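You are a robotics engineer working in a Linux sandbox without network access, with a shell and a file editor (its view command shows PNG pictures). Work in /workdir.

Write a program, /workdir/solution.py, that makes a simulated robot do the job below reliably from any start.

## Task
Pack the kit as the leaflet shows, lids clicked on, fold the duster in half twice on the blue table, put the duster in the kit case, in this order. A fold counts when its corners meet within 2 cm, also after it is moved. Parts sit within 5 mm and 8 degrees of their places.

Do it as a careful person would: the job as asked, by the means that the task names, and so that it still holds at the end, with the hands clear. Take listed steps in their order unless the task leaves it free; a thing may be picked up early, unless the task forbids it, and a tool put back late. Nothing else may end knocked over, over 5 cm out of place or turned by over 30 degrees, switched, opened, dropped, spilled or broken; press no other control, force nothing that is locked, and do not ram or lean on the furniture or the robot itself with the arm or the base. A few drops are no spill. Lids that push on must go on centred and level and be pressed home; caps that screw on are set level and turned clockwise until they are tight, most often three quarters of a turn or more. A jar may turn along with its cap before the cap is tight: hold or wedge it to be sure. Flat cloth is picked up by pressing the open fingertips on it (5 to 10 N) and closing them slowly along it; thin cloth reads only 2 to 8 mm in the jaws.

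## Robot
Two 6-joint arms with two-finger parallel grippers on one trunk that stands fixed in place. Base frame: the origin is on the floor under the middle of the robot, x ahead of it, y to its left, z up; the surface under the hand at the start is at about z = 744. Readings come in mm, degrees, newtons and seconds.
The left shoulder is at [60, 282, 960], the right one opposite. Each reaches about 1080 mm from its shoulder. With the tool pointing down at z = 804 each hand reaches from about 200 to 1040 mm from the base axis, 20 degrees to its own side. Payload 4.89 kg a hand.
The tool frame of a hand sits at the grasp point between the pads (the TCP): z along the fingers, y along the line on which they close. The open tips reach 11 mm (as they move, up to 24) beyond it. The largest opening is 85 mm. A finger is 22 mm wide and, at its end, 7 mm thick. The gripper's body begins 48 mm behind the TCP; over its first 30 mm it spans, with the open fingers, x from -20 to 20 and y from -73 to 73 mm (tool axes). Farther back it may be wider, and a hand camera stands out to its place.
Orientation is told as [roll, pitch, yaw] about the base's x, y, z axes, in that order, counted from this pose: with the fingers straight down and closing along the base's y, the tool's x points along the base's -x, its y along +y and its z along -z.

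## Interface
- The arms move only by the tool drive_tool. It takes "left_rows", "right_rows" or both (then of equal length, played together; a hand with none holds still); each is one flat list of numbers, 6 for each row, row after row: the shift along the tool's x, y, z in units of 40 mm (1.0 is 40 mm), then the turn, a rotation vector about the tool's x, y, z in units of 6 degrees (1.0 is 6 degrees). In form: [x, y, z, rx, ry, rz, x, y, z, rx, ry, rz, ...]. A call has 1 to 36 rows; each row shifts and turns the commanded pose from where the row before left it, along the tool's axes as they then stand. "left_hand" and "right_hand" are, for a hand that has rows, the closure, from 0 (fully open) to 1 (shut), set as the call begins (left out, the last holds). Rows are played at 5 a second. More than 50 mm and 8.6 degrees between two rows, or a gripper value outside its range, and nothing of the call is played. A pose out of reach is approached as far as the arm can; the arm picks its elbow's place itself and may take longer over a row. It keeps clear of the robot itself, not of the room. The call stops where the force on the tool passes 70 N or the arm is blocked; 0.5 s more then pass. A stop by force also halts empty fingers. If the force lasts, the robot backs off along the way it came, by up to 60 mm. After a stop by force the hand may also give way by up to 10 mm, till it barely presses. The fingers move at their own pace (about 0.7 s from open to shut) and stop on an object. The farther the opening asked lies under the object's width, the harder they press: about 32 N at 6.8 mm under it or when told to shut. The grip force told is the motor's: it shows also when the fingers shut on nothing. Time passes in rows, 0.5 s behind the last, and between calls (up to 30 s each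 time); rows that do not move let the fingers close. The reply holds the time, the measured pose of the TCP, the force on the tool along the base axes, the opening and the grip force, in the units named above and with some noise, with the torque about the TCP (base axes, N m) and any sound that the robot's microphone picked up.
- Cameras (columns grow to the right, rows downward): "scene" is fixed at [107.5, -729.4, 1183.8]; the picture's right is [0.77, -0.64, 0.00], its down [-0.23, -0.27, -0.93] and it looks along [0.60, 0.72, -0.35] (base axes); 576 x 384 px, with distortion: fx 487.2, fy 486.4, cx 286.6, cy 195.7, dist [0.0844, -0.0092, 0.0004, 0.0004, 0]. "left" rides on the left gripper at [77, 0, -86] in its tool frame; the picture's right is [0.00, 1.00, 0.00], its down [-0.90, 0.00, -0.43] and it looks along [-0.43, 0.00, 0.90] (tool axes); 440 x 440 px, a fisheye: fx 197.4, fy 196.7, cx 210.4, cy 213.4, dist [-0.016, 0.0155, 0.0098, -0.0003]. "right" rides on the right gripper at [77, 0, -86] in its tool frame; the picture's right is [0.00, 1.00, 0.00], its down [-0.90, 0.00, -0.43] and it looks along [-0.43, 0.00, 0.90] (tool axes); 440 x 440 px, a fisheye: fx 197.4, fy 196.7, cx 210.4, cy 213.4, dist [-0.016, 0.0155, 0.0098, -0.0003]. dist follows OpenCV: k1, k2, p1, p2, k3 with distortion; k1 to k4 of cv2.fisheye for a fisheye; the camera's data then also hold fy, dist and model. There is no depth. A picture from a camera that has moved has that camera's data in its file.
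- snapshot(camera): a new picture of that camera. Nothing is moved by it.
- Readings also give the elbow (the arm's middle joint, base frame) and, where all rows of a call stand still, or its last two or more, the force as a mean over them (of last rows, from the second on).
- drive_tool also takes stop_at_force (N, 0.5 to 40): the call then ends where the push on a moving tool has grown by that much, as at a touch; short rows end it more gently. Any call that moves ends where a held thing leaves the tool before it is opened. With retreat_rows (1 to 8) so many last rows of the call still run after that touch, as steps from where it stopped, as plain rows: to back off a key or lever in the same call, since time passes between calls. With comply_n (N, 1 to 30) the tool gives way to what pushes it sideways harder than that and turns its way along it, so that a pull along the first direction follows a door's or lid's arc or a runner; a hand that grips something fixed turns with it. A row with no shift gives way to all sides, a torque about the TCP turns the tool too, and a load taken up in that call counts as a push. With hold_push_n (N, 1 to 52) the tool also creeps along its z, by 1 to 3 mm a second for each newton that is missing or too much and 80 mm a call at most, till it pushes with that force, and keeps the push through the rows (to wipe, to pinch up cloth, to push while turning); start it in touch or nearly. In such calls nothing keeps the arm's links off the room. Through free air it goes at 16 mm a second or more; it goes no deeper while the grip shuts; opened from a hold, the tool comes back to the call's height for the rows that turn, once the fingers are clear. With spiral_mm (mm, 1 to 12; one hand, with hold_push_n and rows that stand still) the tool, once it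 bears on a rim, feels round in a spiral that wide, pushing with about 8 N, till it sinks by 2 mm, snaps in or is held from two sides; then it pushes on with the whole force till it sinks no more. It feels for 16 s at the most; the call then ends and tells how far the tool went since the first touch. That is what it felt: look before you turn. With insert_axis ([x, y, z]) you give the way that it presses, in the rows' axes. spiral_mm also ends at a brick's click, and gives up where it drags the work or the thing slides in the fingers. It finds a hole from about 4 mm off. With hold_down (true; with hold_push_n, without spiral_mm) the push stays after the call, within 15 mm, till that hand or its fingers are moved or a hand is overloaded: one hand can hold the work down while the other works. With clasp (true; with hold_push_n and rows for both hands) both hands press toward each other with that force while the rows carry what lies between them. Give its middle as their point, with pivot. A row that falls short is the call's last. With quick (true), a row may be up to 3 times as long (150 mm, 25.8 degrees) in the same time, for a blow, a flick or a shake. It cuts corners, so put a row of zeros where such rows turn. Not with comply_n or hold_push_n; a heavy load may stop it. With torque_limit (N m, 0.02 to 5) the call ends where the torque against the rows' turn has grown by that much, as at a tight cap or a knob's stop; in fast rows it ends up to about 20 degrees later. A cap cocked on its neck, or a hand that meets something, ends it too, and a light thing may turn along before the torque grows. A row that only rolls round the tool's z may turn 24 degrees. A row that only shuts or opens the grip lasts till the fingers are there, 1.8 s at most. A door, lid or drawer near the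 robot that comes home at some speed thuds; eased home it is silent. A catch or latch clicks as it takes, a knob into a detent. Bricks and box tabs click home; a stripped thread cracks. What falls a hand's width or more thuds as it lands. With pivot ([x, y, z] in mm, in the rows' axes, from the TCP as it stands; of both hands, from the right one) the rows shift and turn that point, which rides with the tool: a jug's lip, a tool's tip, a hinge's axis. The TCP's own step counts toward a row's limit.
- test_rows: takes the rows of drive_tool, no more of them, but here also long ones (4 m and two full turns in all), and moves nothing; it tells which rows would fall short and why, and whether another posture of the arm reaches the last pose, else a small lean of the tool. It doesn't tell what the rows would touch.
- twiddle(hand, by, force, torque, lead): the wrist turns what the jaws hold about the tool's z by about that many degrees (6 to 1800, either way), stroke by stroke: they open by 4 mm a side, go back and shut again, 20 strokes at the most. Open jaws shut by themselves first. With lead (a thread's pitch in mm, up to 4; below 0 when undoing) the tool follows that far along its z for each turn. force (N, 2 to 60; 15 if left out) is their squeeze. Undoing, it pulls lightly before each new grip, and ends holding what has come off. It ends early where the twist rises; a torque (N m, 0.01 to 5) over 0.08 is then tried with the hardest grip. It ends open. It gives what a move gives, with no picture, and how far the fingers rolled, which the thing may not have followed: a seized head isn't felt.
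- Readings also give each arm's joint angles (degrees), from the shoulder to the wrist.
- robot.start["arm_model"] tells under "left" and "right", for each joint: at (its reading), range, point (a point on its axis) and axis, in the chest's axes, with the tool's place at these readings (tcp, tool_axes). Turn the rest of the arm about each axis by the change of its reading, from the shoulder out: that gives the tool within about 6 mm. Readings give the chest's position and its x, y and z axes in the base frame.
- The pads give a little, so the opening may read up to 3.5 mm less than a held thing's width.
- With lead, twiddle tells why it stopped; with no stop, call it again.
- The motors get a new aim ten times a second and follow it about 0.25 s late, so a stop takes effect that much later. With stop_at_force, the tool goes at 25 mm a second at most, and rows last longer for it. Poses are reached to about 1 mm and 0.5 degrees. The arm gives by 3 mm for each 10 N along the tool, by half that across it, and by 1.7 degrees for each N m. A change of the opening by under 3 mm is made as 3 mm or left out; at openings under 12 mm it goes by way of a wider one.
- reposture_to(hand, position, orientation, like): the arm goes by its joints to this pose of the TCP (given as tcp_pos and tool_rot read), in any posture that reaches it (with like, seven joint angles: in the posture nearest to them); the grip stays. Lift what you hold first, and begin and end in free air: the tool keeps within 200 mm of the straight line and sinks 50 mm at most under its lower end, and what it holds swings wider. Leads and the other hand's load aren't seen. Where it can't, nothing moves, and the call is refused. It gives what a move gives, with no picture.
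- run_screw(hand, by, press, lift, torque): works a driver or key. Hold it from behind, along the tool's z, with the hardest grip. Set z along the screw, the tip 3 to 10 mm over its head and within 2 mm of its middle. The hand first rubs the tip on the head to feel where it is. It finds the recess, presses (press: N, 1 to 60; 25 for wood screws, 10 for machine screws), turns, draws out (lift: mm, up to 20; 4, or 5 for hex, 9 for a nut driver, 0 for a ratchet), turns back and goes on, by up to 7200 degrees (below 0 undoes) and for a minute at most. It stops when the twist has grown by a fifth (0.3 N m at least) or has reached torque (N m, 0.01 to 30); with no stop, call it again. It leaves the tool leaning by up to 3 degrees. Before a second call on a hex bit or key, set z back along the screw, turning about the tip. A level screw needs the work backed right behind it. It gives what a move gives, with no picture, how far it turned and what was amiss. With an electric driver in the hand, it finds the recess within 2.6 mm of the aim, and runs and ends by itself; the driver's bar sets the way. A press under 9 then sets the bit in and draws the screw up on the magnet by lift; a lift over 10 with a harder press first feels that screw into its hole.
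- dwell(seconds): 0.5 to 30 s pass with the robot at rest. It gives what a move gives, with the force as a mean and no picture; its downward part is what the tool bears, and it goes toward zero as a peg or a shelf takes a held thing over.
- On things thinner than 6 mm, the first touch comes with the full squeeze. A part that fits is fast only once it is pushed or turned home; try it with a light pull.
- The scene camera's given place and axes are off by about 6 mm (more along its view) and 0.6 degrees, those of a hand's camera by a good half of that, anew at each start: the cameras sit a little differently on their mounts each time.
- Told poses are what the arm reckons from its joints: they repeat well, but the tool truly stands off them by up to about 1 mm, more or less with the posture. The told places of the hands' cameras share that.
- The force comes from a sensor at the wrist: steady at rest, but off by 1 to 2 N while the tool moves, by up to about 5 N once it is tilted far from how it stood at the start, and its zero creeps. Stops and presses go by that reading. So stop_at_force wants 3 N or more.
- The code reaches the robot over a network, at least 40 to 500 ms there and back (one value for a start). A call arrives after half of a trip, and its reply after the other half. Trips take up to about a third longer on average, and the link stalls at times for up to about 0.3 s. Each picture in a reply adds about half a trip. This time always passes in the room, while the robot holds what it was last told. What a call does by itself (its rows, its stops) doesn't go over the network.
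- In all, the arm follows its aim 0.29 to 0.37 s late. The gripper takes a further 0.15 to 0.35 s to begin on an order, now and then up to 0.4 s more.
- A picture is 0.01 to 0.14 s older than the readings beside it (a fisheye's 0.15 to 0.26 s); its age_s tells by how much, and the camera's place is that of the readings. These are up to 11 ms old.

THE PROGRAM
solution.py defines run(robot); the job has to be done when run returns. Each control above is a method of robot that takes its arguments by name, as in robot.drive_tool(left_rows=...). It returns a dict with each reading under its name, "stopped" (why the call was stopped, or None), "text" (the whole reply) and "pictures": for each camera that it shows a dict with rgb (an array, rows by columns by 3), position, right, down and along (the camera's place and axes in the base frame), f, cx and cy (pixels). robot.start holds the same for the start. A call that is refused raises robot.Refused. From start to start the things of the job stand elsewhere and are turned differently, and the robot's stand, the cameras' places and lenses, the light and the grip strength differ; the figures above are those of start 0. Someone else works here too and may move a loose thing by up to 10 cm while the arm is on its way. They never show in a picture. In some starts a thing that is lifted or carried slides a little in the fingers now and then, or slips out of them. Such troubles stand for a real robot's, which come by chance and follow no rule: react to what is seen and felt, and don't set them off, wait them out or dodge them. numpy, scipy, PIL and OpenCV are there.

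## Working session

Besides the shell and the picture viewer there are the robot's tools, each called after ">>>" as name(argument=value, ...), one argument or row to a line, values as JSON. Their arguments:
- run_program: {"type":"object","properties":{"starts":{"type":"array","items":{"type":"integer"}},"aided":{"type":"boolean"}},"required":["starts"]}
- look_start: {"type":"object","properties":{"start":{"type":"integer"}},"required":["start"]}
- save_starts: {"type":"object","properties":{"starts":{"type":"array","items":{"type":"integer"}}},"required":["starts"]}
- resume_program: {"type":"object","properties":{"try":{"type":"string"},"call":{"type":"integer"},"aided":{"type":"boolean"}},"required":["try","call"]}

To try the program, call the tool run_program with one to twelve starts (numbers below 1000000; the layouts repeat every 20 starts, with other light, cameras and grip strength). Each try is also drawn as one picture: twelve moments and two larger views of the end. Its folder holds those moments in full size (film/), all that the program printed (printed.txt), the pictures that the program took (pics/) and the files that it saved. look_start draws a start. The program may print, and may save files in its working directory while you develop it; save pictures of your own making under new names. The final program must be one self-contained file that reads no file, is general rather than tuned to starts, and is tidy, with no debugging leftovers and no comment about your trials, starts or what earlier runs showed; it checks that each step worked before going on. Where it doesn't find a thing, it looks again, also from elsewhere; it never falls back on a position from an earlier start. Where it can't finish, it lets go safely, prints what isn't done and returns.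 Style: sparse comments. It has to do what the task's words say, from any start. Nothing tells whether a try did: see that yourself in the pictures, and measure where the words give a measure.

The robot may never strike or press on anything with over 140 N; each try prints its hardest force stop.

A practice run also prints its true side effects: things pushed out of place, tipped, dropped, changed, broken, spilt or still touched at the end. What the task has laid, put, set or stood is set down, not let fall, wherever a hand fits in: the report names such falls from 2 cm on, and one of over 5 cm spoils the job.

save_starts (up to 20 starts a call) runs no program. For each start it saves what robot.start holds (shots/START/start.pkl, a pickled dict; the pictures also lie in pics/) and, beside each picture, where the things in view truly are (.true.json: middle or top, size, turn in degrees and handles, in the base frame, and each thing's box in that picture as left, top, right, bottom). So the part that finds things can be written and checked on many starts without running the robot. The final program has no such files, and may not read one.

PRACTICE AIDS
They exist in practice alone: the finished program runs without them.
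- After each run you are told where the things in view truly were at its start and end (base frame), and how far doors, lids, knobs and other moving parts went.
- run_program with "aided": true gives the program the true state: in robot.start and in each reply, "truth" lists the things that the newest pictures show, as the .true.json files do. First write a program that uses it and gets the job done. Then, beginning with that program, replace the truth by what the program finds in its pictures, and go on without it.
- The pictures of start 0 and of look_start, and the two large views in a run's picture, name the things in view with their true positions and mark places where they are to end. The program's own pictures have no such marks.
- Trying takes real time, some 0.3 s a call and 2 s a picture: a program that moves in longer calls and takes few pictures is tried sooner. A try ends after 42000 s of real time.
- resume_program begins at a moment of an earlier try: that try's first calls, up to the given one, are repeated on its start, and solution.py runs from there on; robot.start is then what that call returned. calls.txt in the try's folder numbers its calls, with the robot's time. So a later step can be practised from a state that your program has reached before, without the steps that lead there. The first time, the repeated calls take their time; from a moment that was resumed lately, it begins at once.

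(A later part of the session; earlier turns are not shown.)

>>> run_program(
  starts=[281,282,283,284,285,286,287,288,289,290,291,292],
)

```text
start 281: the program ran to its end; ended at 283 s after 128 calls; force stops 0; side effects: kit brush is still touched; picture: runs/075_start281/film.png
truly, at the start (base frame, mm): kit case middle [504.0, -304.0, 755.0], turned -7.0 degrees; cleaner bottle middle [279.0, 344.0, 792.0], turned -115.0 degrees; suede brush middle [378.0, 441.0, 760.0], turned 18.0 degrees; brown cream jar middle [420.0, 230.0, 764.0], turned 57.0 degrees; black cream jar middle [583.0, 37.0, 764.0], turned -106.0 degrees; bottle cap middle [407.0, 552.0, 755.0], turned -115.0 degrees; brown jar lid middle [310.0, -22.0, 749.0], turned 93.0 degrees; black jar lid middle [431.0, -18.0, 749.0], turned 61.0 degrees; duster middle [544.0, 387.0, 764.0], its own corners [[471.0, 454.0, 746.0], [528.0, 376.0, 743.0], [500.0, 349.0, 780.0], [600.0, 489.0, 743.0]], 28% lying open; blue table top [592.0, 63.0, 743.0], turned -93.0 degrees; kit case top [499.0, -352.0, 747.0], turned -7.0 degrees; kit leaflet middle [813.0, -101.0, 869.0], turned -89.0 degrees
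truly, at the end (base frame, mm): kit case middle [505.0, -305.0, 755.0], turned -7.0 degrees; cleaner bottle middle [279.0, 344.0, 792.0], turned -115.0 degrees; suede brush middle [394.0, 371.0, 805.0], turned -49.0 degrees; brown cream jar middle [478.0, -196.0, 774.0], turned 1.0 degrees; black cream jar middle [552.0, -207.0, 774.0], turned -131.0 degrees; bottle cap middle [407.0, 552.0, 755.0], turned -115.0 degrees; brown jar lid middle [478.0, -196.0, 793.0], turned 45.0 degrees; black jar lid middle [552.0, -207.0, 793.0], turned 20.0 degrees; duster middle [544.0, 387.0, 764.0], its own corners [[471.0, 454.0, 746.0], [528.0, 376.0, 743.0], [500.0, 349.0, 780.0], [600.0, 489.0, 743.0]], 28% lying open; blue table top [592.0, 63.0, 743.0], turned -93.0 degrees; kit case top [499.0, -353.0, 747.0], turned -7.0 degrees
Not done: brush, bottle, cap, duster (a hand did not get where it was sent).

start 282: the program ran to its end; ended at 791 s after 352 calls; force stops 0; side effects: none; picture: runs/075_start282/film.png
truly, at the start (base frame, mm): kit case middle [712.0, -408.0, 745.0], turned 97.0 degrees; cleaner bottle middle [577.0, 204.0, 778.0], turned 85.0 degrees; suede brush middle [664.0, 18.0, 749.0], turned -102.0 degrees; brown cream jar middle [645.0, -102.0, 752.0], turned 31.0 degrees; black cream jar middle [737.0, -158.0, 752.0], turned -174.0 degrees; bottle cap middle [537.0, 11.0, 744.0], turned 10.0 degrees; brown jar lid middle [645.0, -200.0, 739.0], turned 91.0 degrees; black jar lid middle [503.0, -232.0, 739.0], turned 75.0 degrees; duster middle [845.0, 79.0, 753.0], its own corners [[785.0, 152.0, 737.0], [833.0, 68.0, 734.0], [784.0, 50.0, 745.0], [906.0, 167.0, 734.0]], 23% lying open; blue table top [825.0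, -175.0, 733.0], turned -94.0 degrees; kit case top [756.0, -402.0, 737.0], turned 97.0 degrees
truly, at the end (base frame, mm): kit case middle [714.0, -410.0, 745.0], turned 97.0 degrees; cleaner bottle middle [632.0, -521.0, 788.0], turned -33.0 degrees; suede brush middle [606.0, -323.0, 759.0], turned -83.0 degrees; brown cream jar middle [624.0, -460.0, 762.0], turned -47.0 degrees; black cream jar middle [616.0, -389.0, 762.0], turned 107.0 degrees; bottle cap middle [632.0, -521.0, 828.0], turned -112.0 degrees; brown jar lid middle [624.0, -460.0, 780.0], turned 60.0 degrees; black jar lid middle [616.0, -389.0, 780.0], turned -15.0 degrees; duster middle [757.0, -406.0, 740.0], its own corners [[679.0, -344.0, 743.0], [683.0, -350.0, 752.0], [679.0, -351.0, 740.0], [683.0, -342.0, 740.0]], 27% lying open; blue table top [825.0, -175.0, 733.0], turned -94.0 degrees; kit case top [758.0, -404.0, 737.0], turned 97.0 degrees
Done: the kit is packed and the folded duster lies in the case.

start 283: the program ran to its end; ended at 808 s after 342 calls; force stops 0; side effects: none; picture: runs/075_start283/film.png
truly, at the start (base frame, mm): kit case middle [630.0, -339.0, 753.0], turned 95.0 degrees; cleaner bottle middle [429.0, 44.0, 789.0], turned -155.0 degrees; suede brush middle [381.0, 329.0, 758.0], turned 108.0 degrees; brown cream jar middle [456.0, -87.0, 761.0], turned -97.0 degrees; black cream jar middle [603.0, 330.0, 761.0], turned 163.0 degrees; bottle cap middle [402.0, 228.0, 753.0], turned 24.0 degrees; brown jar lid middle [618.0, 1.0, 747.0], turned 149.0 degrees; black jar lid middle [674.0, -97.0, 747.0], turned 130.0 degrees; duster middle [660.0, 234.0, 761.0], its own corners [[582.0, 294.0, 747.0], [650.0, 224.0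, 742.0], [615.0, 183.0, 764.0], [696.0, 334.0, 742.0]], 26% lying open; blue table top [680.0, -60.0, 741.0], turned -86.0 degrees; kit case top [677.0, -336.0, 745.0], turned 95.0 degrees; kit leaflet middle [927.0, -169.0, 868.0], turned -86.0 degrees
truly, at the end (base frame, mm): kit case middle [633.0, -340.0, 753.0], turned 94.0 degrees; cleaner bottle middle [542.0, -453.0, 799.0], turned 85.0 degrees; suede brush middle [525.0, -244.0, 768.0], turned 95.0 degrees; brown cream jar middle [538.0, -388.0, 771.0], turned 165.0 degrees; black cream jar middle [532.0, -313.0, 771.0], turned 85.0 degrees; bottle cap middle [542.0, -453.0, 840.0], turned -114.0 degrees; brown jar lid middle [538.0, -388.0, 790.0], turned 27.0 degrees; black jar lid middle [532.0, -313.0, 790.0], turned 58.0 degrees; duster middle [687.0, -334.0, 749.0], its own corners [[742.0, -259.0, 746.0], [752.0, -262.0, 754.0], [748.0, -255.0, 753.0], [744.0, -258.0, 757.0]], 26% lying open; blue table top [680.0, -60.0, 741.0], turned -86.0 degrees; kit case top [680.0, -336.0, 745.0], turned 94.0 degrees
Done: the kit is packed and the folded duster lies in the case.

start 284: the program ran to its end; ended at 938 s after 403 calls; force stops 0; side effects: none; picture: runs/075_start284/film.png
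truly, at the start (base frame, mm): kit case middle [803.0, -214.0, 752.0], turned -158.0 degrees; cleaner bottle middle [645.0, 476.0, 788.0], turned 167.0 degrees; suede brush middle [594.0, 182.0, 757.0], turned -117.0 degrees; brown cream jar middle [841.0, 65.0, 760.0], turned -145.0 degrees; black cream jar middle [601.0, 4.0, 760.0], turned -58.0 degrees; bottle cap middle [648.0, 271.0, 752.0], turned 152.0 degrees; brown jar lid middle [715.0, 41.0, 746.0], turned -133.0 degrees; black jar lid middle [720.0, 459.0, 746.0], turned -165.0 degrees; duster middle [897.0, 207.0, 759.0], its own corners [[814.0, 250.0, 747.0], [884.0, 214.0, 741.0], [859.0, 152.0, 761.0], [931.0, 322.0, 741.0]], 26% lying open; blue table top [917.0, -38.0, 740.0], turned -84.0 degrees; kit case top [785.0, -171.0, 744.0], turned -158.0 degrees
truly, at the end (base frame, mm): kit case middle [805.0, -213.0, 752.0], turned -158.0 degrees; cleaner bottle middle [941.0, -265.0, 798.0], turned 165.0 degrees; suede brush middle [748.0, -345.0, 767.0], turned -158.0 degrees; brown cream jar middle [881.0, -290.0, 770.0], turned -131.0 degrees; black cream jar middle [813.0, -319.0, 770.0], turned -62.0 degrees; bottle cap middle [941.0, -265.0, 840.0], turned 153.0 degrees; brown jar lid middle [881.0, -290.0, 789.0], turned -137.0 degrees; black jar lid middle [813.0, -319.0, 789.0], turned 110.0 degrees; duster middle [780.0, -164.0, 748.0], its own corners [[690.0, -129.0, 747.0], [692.0, -128.0, 751.0], [692.0, -133.0, 755.0], [690.0, -132.0, 745.0]], 26% lying open; blue table top [917.0, -38.0, 740.0], turned -84.0 degrees; kit case top [787.0, -169.0, 744.0], turned -158.0 degrees
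Done: the kit is packed and the folded duster lies in the case.

start 285: the program ran to its end; ended at 900 s after 374 calls; force stops 0; side effects: none; picture: runs/075_start285/film.png
truly, at the start (base frame, mm): kit case middle [730.0, -323.0, 745.0], turned 95.0 degrees; cleaner bottle middle [535.0, 423.0, 780.0], turned 145.0 degrees; suede brush middle [744.0, 88.0, 750.0], turned 158.0 degrees; brown cream jar middle [726.0, -58.0, 753.0], turned 168.0 degrees; black cream jar middle [679.0, 221.0, 753.0], turned -53.0 degrees; bottle cap middle [618.0, 407.0, 745.0], turned 0.0 degrees; brown jar lid middle [670.0, 303.0, 739.0], turned 174.0 degrees; black jar lid middle [575.0, 9.0, 739.0], turned 84.0 degrees; duster middle [862.0, 288.0, 752.0], its own corners [[774.0, 338.0, 740.0], [855.0, 296.0, 734.0], [915.0, 146.0, 734.0], [893.0, 404.0, 734.0]], 33% lying open; blue table top [850.0, 19.0, 733.0], turned -84.0 degrees; kit case top [775.0, -319.0, 737.0], turned 95.0 degrees
truly, at the end (base frame, mm): kit case middle [733.0, -322.0, 745.0], turned 95.0 degrees; cleaner bottle middle [644.0, -432.0, 789.0], turned 18.0 degrees; suede brush middle [627.0, -231.0, 759.0], turned 95.0 degrees; brown cream jar middle [638.0, -368.0, 763.0], turned 84.0 degrees; black cream jar middle [634.0, -297.0, 763.0], turned -98.0 degrees; bottle cap middle [644.0, -432.0, 829.0], turned -120.0 degrees; brown jar lid middle [638.0, -368.0, 781.0], turned 63.0 degrees; black jar lid middle [634.0, -297.0, 781.0], turned -30.0 degrees; duster middle [774.0, -322.0, 741.0], its own corners [[697.0, -262.0, 738.0], [701.0, -257.0, 742.0], [701.0, -256.0, 743.0], [704.0, -260.0, 745.0]], 27% lying open; blue table top [850.0, 19.0,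 733.0], turned -84.0 degrees; kit case top [778.0, -319.0, 737.0], turned 95.0 degrees
Done: the kit is packed and the folded duster lies in the case.

start 286: the program ran to its end; ended at 858 s after 362 calls; force stops 0; side effects: none; picture: runs/075_start286/film.png
truly, at the start (base frame, mm): kit case middle [736.0, -411.0, 753.0], turned -15.0 degrees; cleaner bottle middle [554.0, 195.0, 788.0], turned 93.0 degrees; suede brush middle [692.0, 367.0, 757.0], turned -170.0 degrees; brown cream jar middle [692.0, -157.0, 761.0], turned -114.0 degrees; black cream jar middle [554.0, -20.0, 761.0], turned -108.0 degrees; bottle cap middle [480.0, 231.0, 752.0], turned 124.0 degrees; brown jar lid middle [587.0, 303.0, 747.0], turned 95.0 degrees; black jar lid middle [646.0, 43.0, 747.0], turned 107.0 degrees; duster middle [791.0, 165.0, 761.0], its own corners [[713.0, 216.0, 742.0], [781.0, 158.0, 741.0], [747.0, 129.0, 757.0], [832.0, 274.0, 741.0]], 25% lying open; blue table top [805.0, -45.0, 741.0], turned -85.0 degrees; kit case top [724.0, -456.0, 745.0], turned -15.0 degrees; kit leaflet middle [1042.0, -261.0, 868.0], turned -87.0 degrees
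truly, at the end (base frame, mm): kit case middle [737.0, -410.0, 753.0], turned -15.0 degrees; cleaner bottle middle [662.0, -287.0, 798.0], turned 36.0 degrees; suede brush middle [860.0, -342.0, 767.0], turned -16.0 degrees; brown cream jar middle [726.0, -304.0, 771.0], turned -161.0 degrees; black cream jar middle [797.0, -322.0, 771.0], turned -115.0 degrees; bottle cap middle [662.0, -287.0, 838.0], turned 61.0 degrees; brown jar lid middle [726.0, -304.0, 789.0], turned -1.0 degrees; black jar lid middle [797.0, -322.0, 789.0], turned 64.0 degrees; duster middle [725.0, -457.0, 748.0], its own corners [[640.0, -509.0, 748.0], [641.0, -503.0, 752.0], [647.0, -506.0, 756.0], [641.0, -510.0, 746.0]], 27% lying open; blue table top [805.0, -45.0, 741.0], turned -85.0 degrees; kit case top [724.0, -454.0, 745.0], turned -15.0 degrees
Done: the kit is packed and the folded duster lies in the case.

start 287: the program ran to its end; ended at 664 s after 286 calls; force stops 0; side effects: none; picture: runs/075_start287/film.png
truly, at the start (base frame, mm): kit case middle [747.0, -373.0, 743.0], turned -81.0 degrees; cleaner bottle middle [664.0, 186.0, 779.0], turned 75.0 degrees; suede brush middle [721.0, 384.0, 747.0], turned -25.0 degrees; brown cream jar middle [549.0, 202.0, 751.0], turned 132.0 degrees; black cream jar middle [541.0, 287.0, 751.0], turned 95.0 degrees; bottle cap middle [650.0, 126.0, 742.0], turned -113.0 degrees; brown jar lid middle [595.0, -40.0, 737.0], turned -45.0 degrees; black jar lid middle [536.0, 51.0, 737.0], turned 121.0 degrees; duster middle [862.0, 164.0, 750.0], its own corners [[805.0, 237.0, 734.0], [861.0, 168.0, 731.0], [818.0, 127.0, 745.0], [933.0, 254.0, 731.0]], 25% lying open; blue table top [839.0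, -59.0, 730.0], turned -92.0 degrees; kit case top [700.0, -380.0, 734.0], turned -81.0 degrees
truly, at the end (base frame, mm): kit case middle [748.0, -373.0, 743.0], turned -81.0 degrees; cleaner bottle middle [833.0, -248.0, 789.0], turned -40.0 degrees; suede brush middle [866.0, -460.0, 758.0], turned -81.0 degrees; brown cream jar middle [843.0, -315.0, 761.0], turned 19.0 degrees; black cream jar middle [855.0, -391.0, 761.0], turned -35.0 degrees; bottle cap middle [833.0, -248.0, 831.0], turned 128.0 degrees; brown jar lid middle [843.0, -315.0, 780.0], turned -150.0 degrees; black jar lid middle [855.0, -391.0, 780.0], turned 46.0 degrees; duster middle [698.0, -385.0, 740.0], its own corners [[618.0, -331.0, 735.0], [625.0, -322.0, 737.0], [625.0, -322.0, 739.0], [624.0, -327.0, 741.0]], 27% lying open; blue table top [839.0, -59.0, 730.0], turned -92.0 degrees; kit case top [701.0, -380.0, 734.0], turned -81.0 degrees
Done: the kit is packed and the folded duster lies in the case.

start 288: the program ran to its end; ended at 790 s after 335 calls; force stops 0; side effects: none; picture: runs/075_start288/film.png
truly, at the start (base frame, mm): kit case middle [808.0, -437.0, 746.0], turned 91.0 degrees; cleaner bottle middle [576.0, 128.0, 782.0], turned -59.0 degrees; suede brush middle [765.0, 137.0, 751.0], turned -177.0 degrees; brown cream jar middle [649.0, 272.0, 754.0], turned -29.0 degrees; black cream jar middle [593.0, -82.0, 754.0], turned 130.0 degrees; bottle cap middle [675.0, 361.0, 746.0], turned -76.0 degrees; brown jar lid middle [830.0, -49.0, 740.0], turned -102.0 degrees; black jar lid middle [726.0, -199.0, 740.0], turned -19.0 degrees; duster middle [908.0, 221.0, 753.0], its own corners [[838.0, 286.0, 742.0], [893.0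, 203.0, 735.0], [858.0, 168.0, 740.0], [951.0, 316.0, 735.0]], 25% lying open; blue table top [881.0, -82.0, 734.0], turned -94.0 degrees; kit case top [855.0, -437.0, 738.0], turned 91.0 degrees
truly, at the end (base frame, mm): kit case middle [808.0, -437.0, 746.0], turned 91.0 degrees; cleaner bottle middle [710.0, -545.0, 792.0], turned 159.0 degrees; suede brush middle [707.0, -336.0, 761.0], turned -89.0 degrees; brown cream jar middle [710.0, -477.0, 764.0], turned -167.0 degrees; black cream jar middle [707.0, -405.0, 764.0], turned 21.0 degrees; bottle cap middle [710.0, -545.0, 833.0], turned 162.0 degrees; brown jar lid middle [710.0, -477.0, 783.0], turned 152.0 degrees; black jar lid middle [707.0, -405.0, 783.0], turned -116.0 degrees; duster middle [855.0, -440.0, 741.0], its own corners [[782.0, -376.0, 739.0], [788.0, -370.0, 741.0], [788.0, -371.0, 743.0], [788.0, -372.0, 747.0]], 27% lying open; blue table top [881.0, -82.0, 734.0], turned -94.0 degrees; kit case top [855.0, -437.0, 738.0], turned 91.0 degrees
Done: the kit is packed and the folded duster lies in the case.

start 289: the program ran to its end; ended at 2150 s after 846 calls; force stops 0; side effects: none; picture: runs/075_start289/film.png
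truly, at the start (base frame, mm): kit case middle [749.0, -574.0, 743.0], turned -57.0 degrees; cleaner bottle middle [697.0, 325.0, 776.0], turned -17.0 degrees; suede brush middle [757.0, 147.0, 747.0], turned 136.0 degrees; brown cream jar middle [688.0, -169.0, 751.0], turned 131.0 degrees; black cream jar middle [862.0, -329.0, 751.0], turned 67.0 degrees; bottle cap middle [702.0, 37.0, 743.0], turned -23.0 degrees; brown jar lid middle [644.0, 127.0, 737.0], turned -42.0 degrees; black jar lid middle [703.0, -54.0, 737.0], turned 151.0 degrees; duster middle [926.0, 137.0, 751.0], its own corners [[864.0, 214.0, 736.0], [911.0, 132.0, 732.0], [905.0, 8.0, 732.0], [1027.0, 215.0, 732.0]], 30% lying open; blue table top [880.0, -178.0, 732.0], turned -96.0 degrees; kit case top [712.0, -599.0, 735.0], turned -57.0 degrees
truly, at the end (base frame, mm): kit case middle [749.0, -574.0, 743.0], turned -57.0 degrees; cleaner bottle middle [774.0, -439.0, 786.0], turned -102.0 degrees; suede brush middle [882.0, -604.0, 757.0], turned 123.0 degrees; brown cream jar middle [807.0, -491.0, 760.0], turned 63.0 degrees; black cream jar middle [845.0, -547.0, 760.0], turned 13.0 degrees; bottle cap middle [774.0, -439.0, 825.0], turned -104.0 degrees; brown jar lid middle [807.0, -491.0, 778.0], turned -132.0 degrees; black jar lid middle [845.0, -547.0, 778.0], turned 56.0 degrees; duster middle [716.0, -603.0, 739.0], its own corners [[621.0, -592.0, 739.0], [640.0, -581.0, 741.0], [622.0, -575.0, 745.0], [621.0, -577.0, 744.0]], 27% lying open; blue table top [880.0, -178.0, 732.0], turned -96.0 degrees; kit case top [712.0, -599.0, 735.0], turned -57.0 degrees
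Done: the kit is packed and the folded duster lies in the case.

start 290: the program ran to its end; ended at 1138 s after 424 calls; force stops 0; side effects: none; picture: runs/075_start290/film.png
truly, at the start (base frame, mm): kit case middle [776.0, -389.0, 749.0], turned -47.0 degrees; cleaner bottle middle [815.0, 259.0, 784.0], turned -83.0 degrees; suede brush middle [675.0, 145.0, 754.0], turned -141.0 degrees; brown cream jar middle [636.0, 274.0, 757.0], turned -126.0 degrees; black cream jar middle [678.0, -36.0, 757.0], turned 0.0 degrees; bottle cap middle [766.0, 82.0, 749.0], turned 27.0 degrees; brown jar lid middle [629.0, -123.0, 743.0], turned 58.0 degrees; black jar lid middle [803.0, -130.0, 743.0], turned 141.0 degrees; duster middle [895.0, 204.0, 759.0], its own corners [[823.0, 280.0, 750.0], [867.0, 192.0, 738.0], [851.0, 152.0, 772.0], [910.0, 313.0, 739.0]], 25% lying open; blue table top [898.0, -140.0, 737.0], turned -92.0 degrees; kit case top [743.0, -420.0, 741.0], turned -47.0 degrees
truly, at the end (base frame, mm): kit case middle [775.0, -388.0, 749.0], turned -47.0 degrees; cleaner bottle middle [777.0, -244.0, 794.0], turned -137.0 degrees; suede brush middle [914.0, -397.0, 764.0], turned -47.0 degrees; brown cream jar middle [822.0, -292.0, 767.0], turned -175.0 degrees; black cream jar middle [871.0, -345.0, 767.0], turned -68.0 degrees; bottle cap middle [777.0, -244.0, 835.0], turned -51.0 degrees; brown jar lid middle [822.0, -292.0, 785.0], turned -4.0 degrees; black jar lid middle [871.0, -345.0, 785.0], turned 52.0 degrees; duster middle [734.0, -418.0, 745.0], its own corners [[637.0, -418.0, 753.0], [639.0, -424.0, 742.0], [638.0, -420.0, 743.0], [637.0, -416.0, 742.0]], 27% lying open; blue table top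 [898.0, -140.0, 737.0], turned -92.0 degrees; kit case top [741.0, -419.0, 741.0], turned -47.0 degrees
Done: the kit is packed and the folded duster lies in the case.

start 291: the program ran to its end; ended at 979 s after 397 calls; force stops 0; side effects: none; picture: runs/075_start291/film.png
truly, at the start (base frame, mm): kit case middle [828.0, -319.0, 759.0], turned -122.0 degrees; cleaner bottle middle [648.0, 203.0, 792.0], turned 61.0 degrees; suede brush middle [710.0, 194.0, 763.0], turned 15.0 degrees; brown cream jar middle [691.0, -85.0, 766.0], turned -27.0 degrees; black cream jar middle [658.0, 334.0, 766.0], turned 94.0 degrees; bottle cap middle [743.0, 89.0, 758.0], turned 86.0 degrees; brown jar lid middle [846.0, 37.0, 753.0], turned -19.0 degrees; black jar lid middle [695.0, -2.0, 753.0], turned -149.0 degrees; duster middle [916.0, 178.0, 767.0], its own corners [[825.0, 243.0, 755.0], [890.0, 172.0, 749.0], [920.0, 98.0, 772.0], [960.0, 289.0, 748.0]], 32% lying open; blue table top [913.0, -50.0, 747.0], turned -88.0 degrees; kit case top [792.0, -296.0, 751.0], turned -122.0 degrees
truly, at the end (base frame, mm): kit case middle [830.0, -321.0, 759.0], turned -122.0 degrees; cleaner bottle middle [962.0, -288.0, 801.0], turned 81.0 degrees; suede brush middle [857.0, -450.0, 772.0], turned 57.0 degrees; brown cream jar middle [929.0, -340.0, 776.0], turned -17.0 degrees; black cream jar middle [893.0, -398.0, 776.0], turned 168.0 degrees; bottle cap middle [962.0, -288.0, 839.0], turned 116.0 degrees; brown jar lid middle [929.0, -340.0, 793.0], turned -28.0 degrees; black jar lid middle [893.0, -398.0, 793.0], turned -115.0 degrees; duster middle [791.0, -288.0, 755.0], its own corners [[767.0, -196.0, 766.0], [768.0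, -192.0, 752.0], [768.0, -194.0, 755.0], [772.0, -194.0, 766.0]], 27% lying open; blue table top [913.0, -50.0, 747.0], turned -88.0 degrees; kit case top [794.0, -298.0, 751.0], turned -122.0 degrees
Done: the kit is packed and the folded duster lies in the case.

start 292: the program ran to its end; ended at 878 s after 392 calls; force stops 0; side effects: none; picture: runs/075_start292/film.png
truly, at the start (base frame, mm): kit case middle [756.0, -90.0, 745.0], turned -144.0 degrees; cleaner bottle middle [613.0, 278.0, 777.0], turned 52.0 degrees; suede brush middle [744.0, 566.0, 749.0], turned 68.0 degrees; brown cream jar middle [639.0, 149.0, 752.0], turned -116.0 degrees; black cream jar middle [541.0, 294.0, 752.0], turned 170.0 degrees; bottle cap middle [499.0, 534.0, 744.0], turned 34.0 degrees; brown jar lid middle [632.0, 442.0, 739.0], turned 56.0 degrees; black jar lid middle [536.0, 385.0, 739.0], turned 42.0 degrees; duster middle [885.0, 432.0, 753.0], its own corners [[797.0, 468.0, 743.0], [870.0, 416.0, 738.0], [848.0, 374.0, 738.0], [907.0, 543.0, 734.0]], 25% lying open; blue table top [866.0, 133.0, 733.0], turned -84.0 degrees; kit case top [730.0, -55.0, 737.0], turned -144.0 degrees
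truly, at the end (base frame, mm): kit case middle [755.0, -88.0, 745.0], turned -144.0 degrees; cleaner bottle middle [890.0, -106.0, 787.0], turned 72.0 degrees; suede brush middle [734.0, -218.0, 758.0], turned 36.0 degrees; brown cream jar middle [841.0, -141.0, 761.0], turned -106.0 degrees; black cream jar middle [786.0, -180.0, 761.0], turned -142.0 degrees; bottle cap middle [890.0, -106.0, 825.0], turned 13.0 degrees; brown jar lid middle [841.0, -141.0, 779.0], turned 53.0 degrees; black jar lid middle [786.0, -180.0, 779.0], turned 103.0 degrees; duster middle [727.0, -53.0, 742.0], its own corners [[632.0, -42.0, 738.0], [631.0, -35.0, 742.0], [631.0, -33.0, 743.0], [635.0, -37.0, 751.0]], 26% lying open; blue table top [866.0, 133.0, 733.0], turned -84.0 degrees; kit case top [730.0, -53.0, 737.0], turned -144.0 degrees
Done: the kit is packed and the folded duster lies in the case.
```

```bash
cd /workdir; ls; ls dev dev/src; wc -l dev/src/* solution.py
```

```text
dev
pics
runs
shots
solution.py
start0
dev:
__pycache__
a.py
aim.py
arch.py
bot.py
build.py
cal24.pkl
callat.py
cam.py
chain.py
cl0.py
cs.py
dry.py
ed.py
ex.sh
ex2.sh
exp.py
exp036.py
exp042.py
exp043.py
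exp055.py
exp056.py
exp_finish.py
exp_fold2.py
exp_old069.py
exp_prev.py
exp_tumble.py
f2.py
f3.py
final_069.py
final_073.py
final_075.py
fl.py
fx.pkl
lint.py
looks.py
meas.py
mont.py
off.py
pack0.py
peek.py
persist.py
pin.py
pinches.py
pstat.py
queue.txt
reach.py
recurl.py
relief.py
res074.py
sh.py
show.sh
shp.py
sm.py
src
src_035
src_046
src_057
src_063
src_065
src_066
src_067
src_068
src_069
st.py
stack.py
startpics.pkl
sv.py
t1.py
t2.py
t3.py
t4.py
t5.py
t6.py
t7.py
t8.py
t9.py
tops.py
vis.py

dev/src:
1_base.py
2_vision.py
3_motion.py
4_room.py
5_pack.py
6_cloth.py
8_dbg.py
9_run.py
   120 dev/src/1_base.py
   249 dev/src/2_vision.py
   182 dev/src/3_motion.py
   183 dev/src/4_room.py
   301 dev/src/5_pack.py
   668 dev/src/6_cloth.py
   106 dev/src/8_dbg.py
    42 dev/src/9_run.py
  1720 solution.py
  3571 total
```

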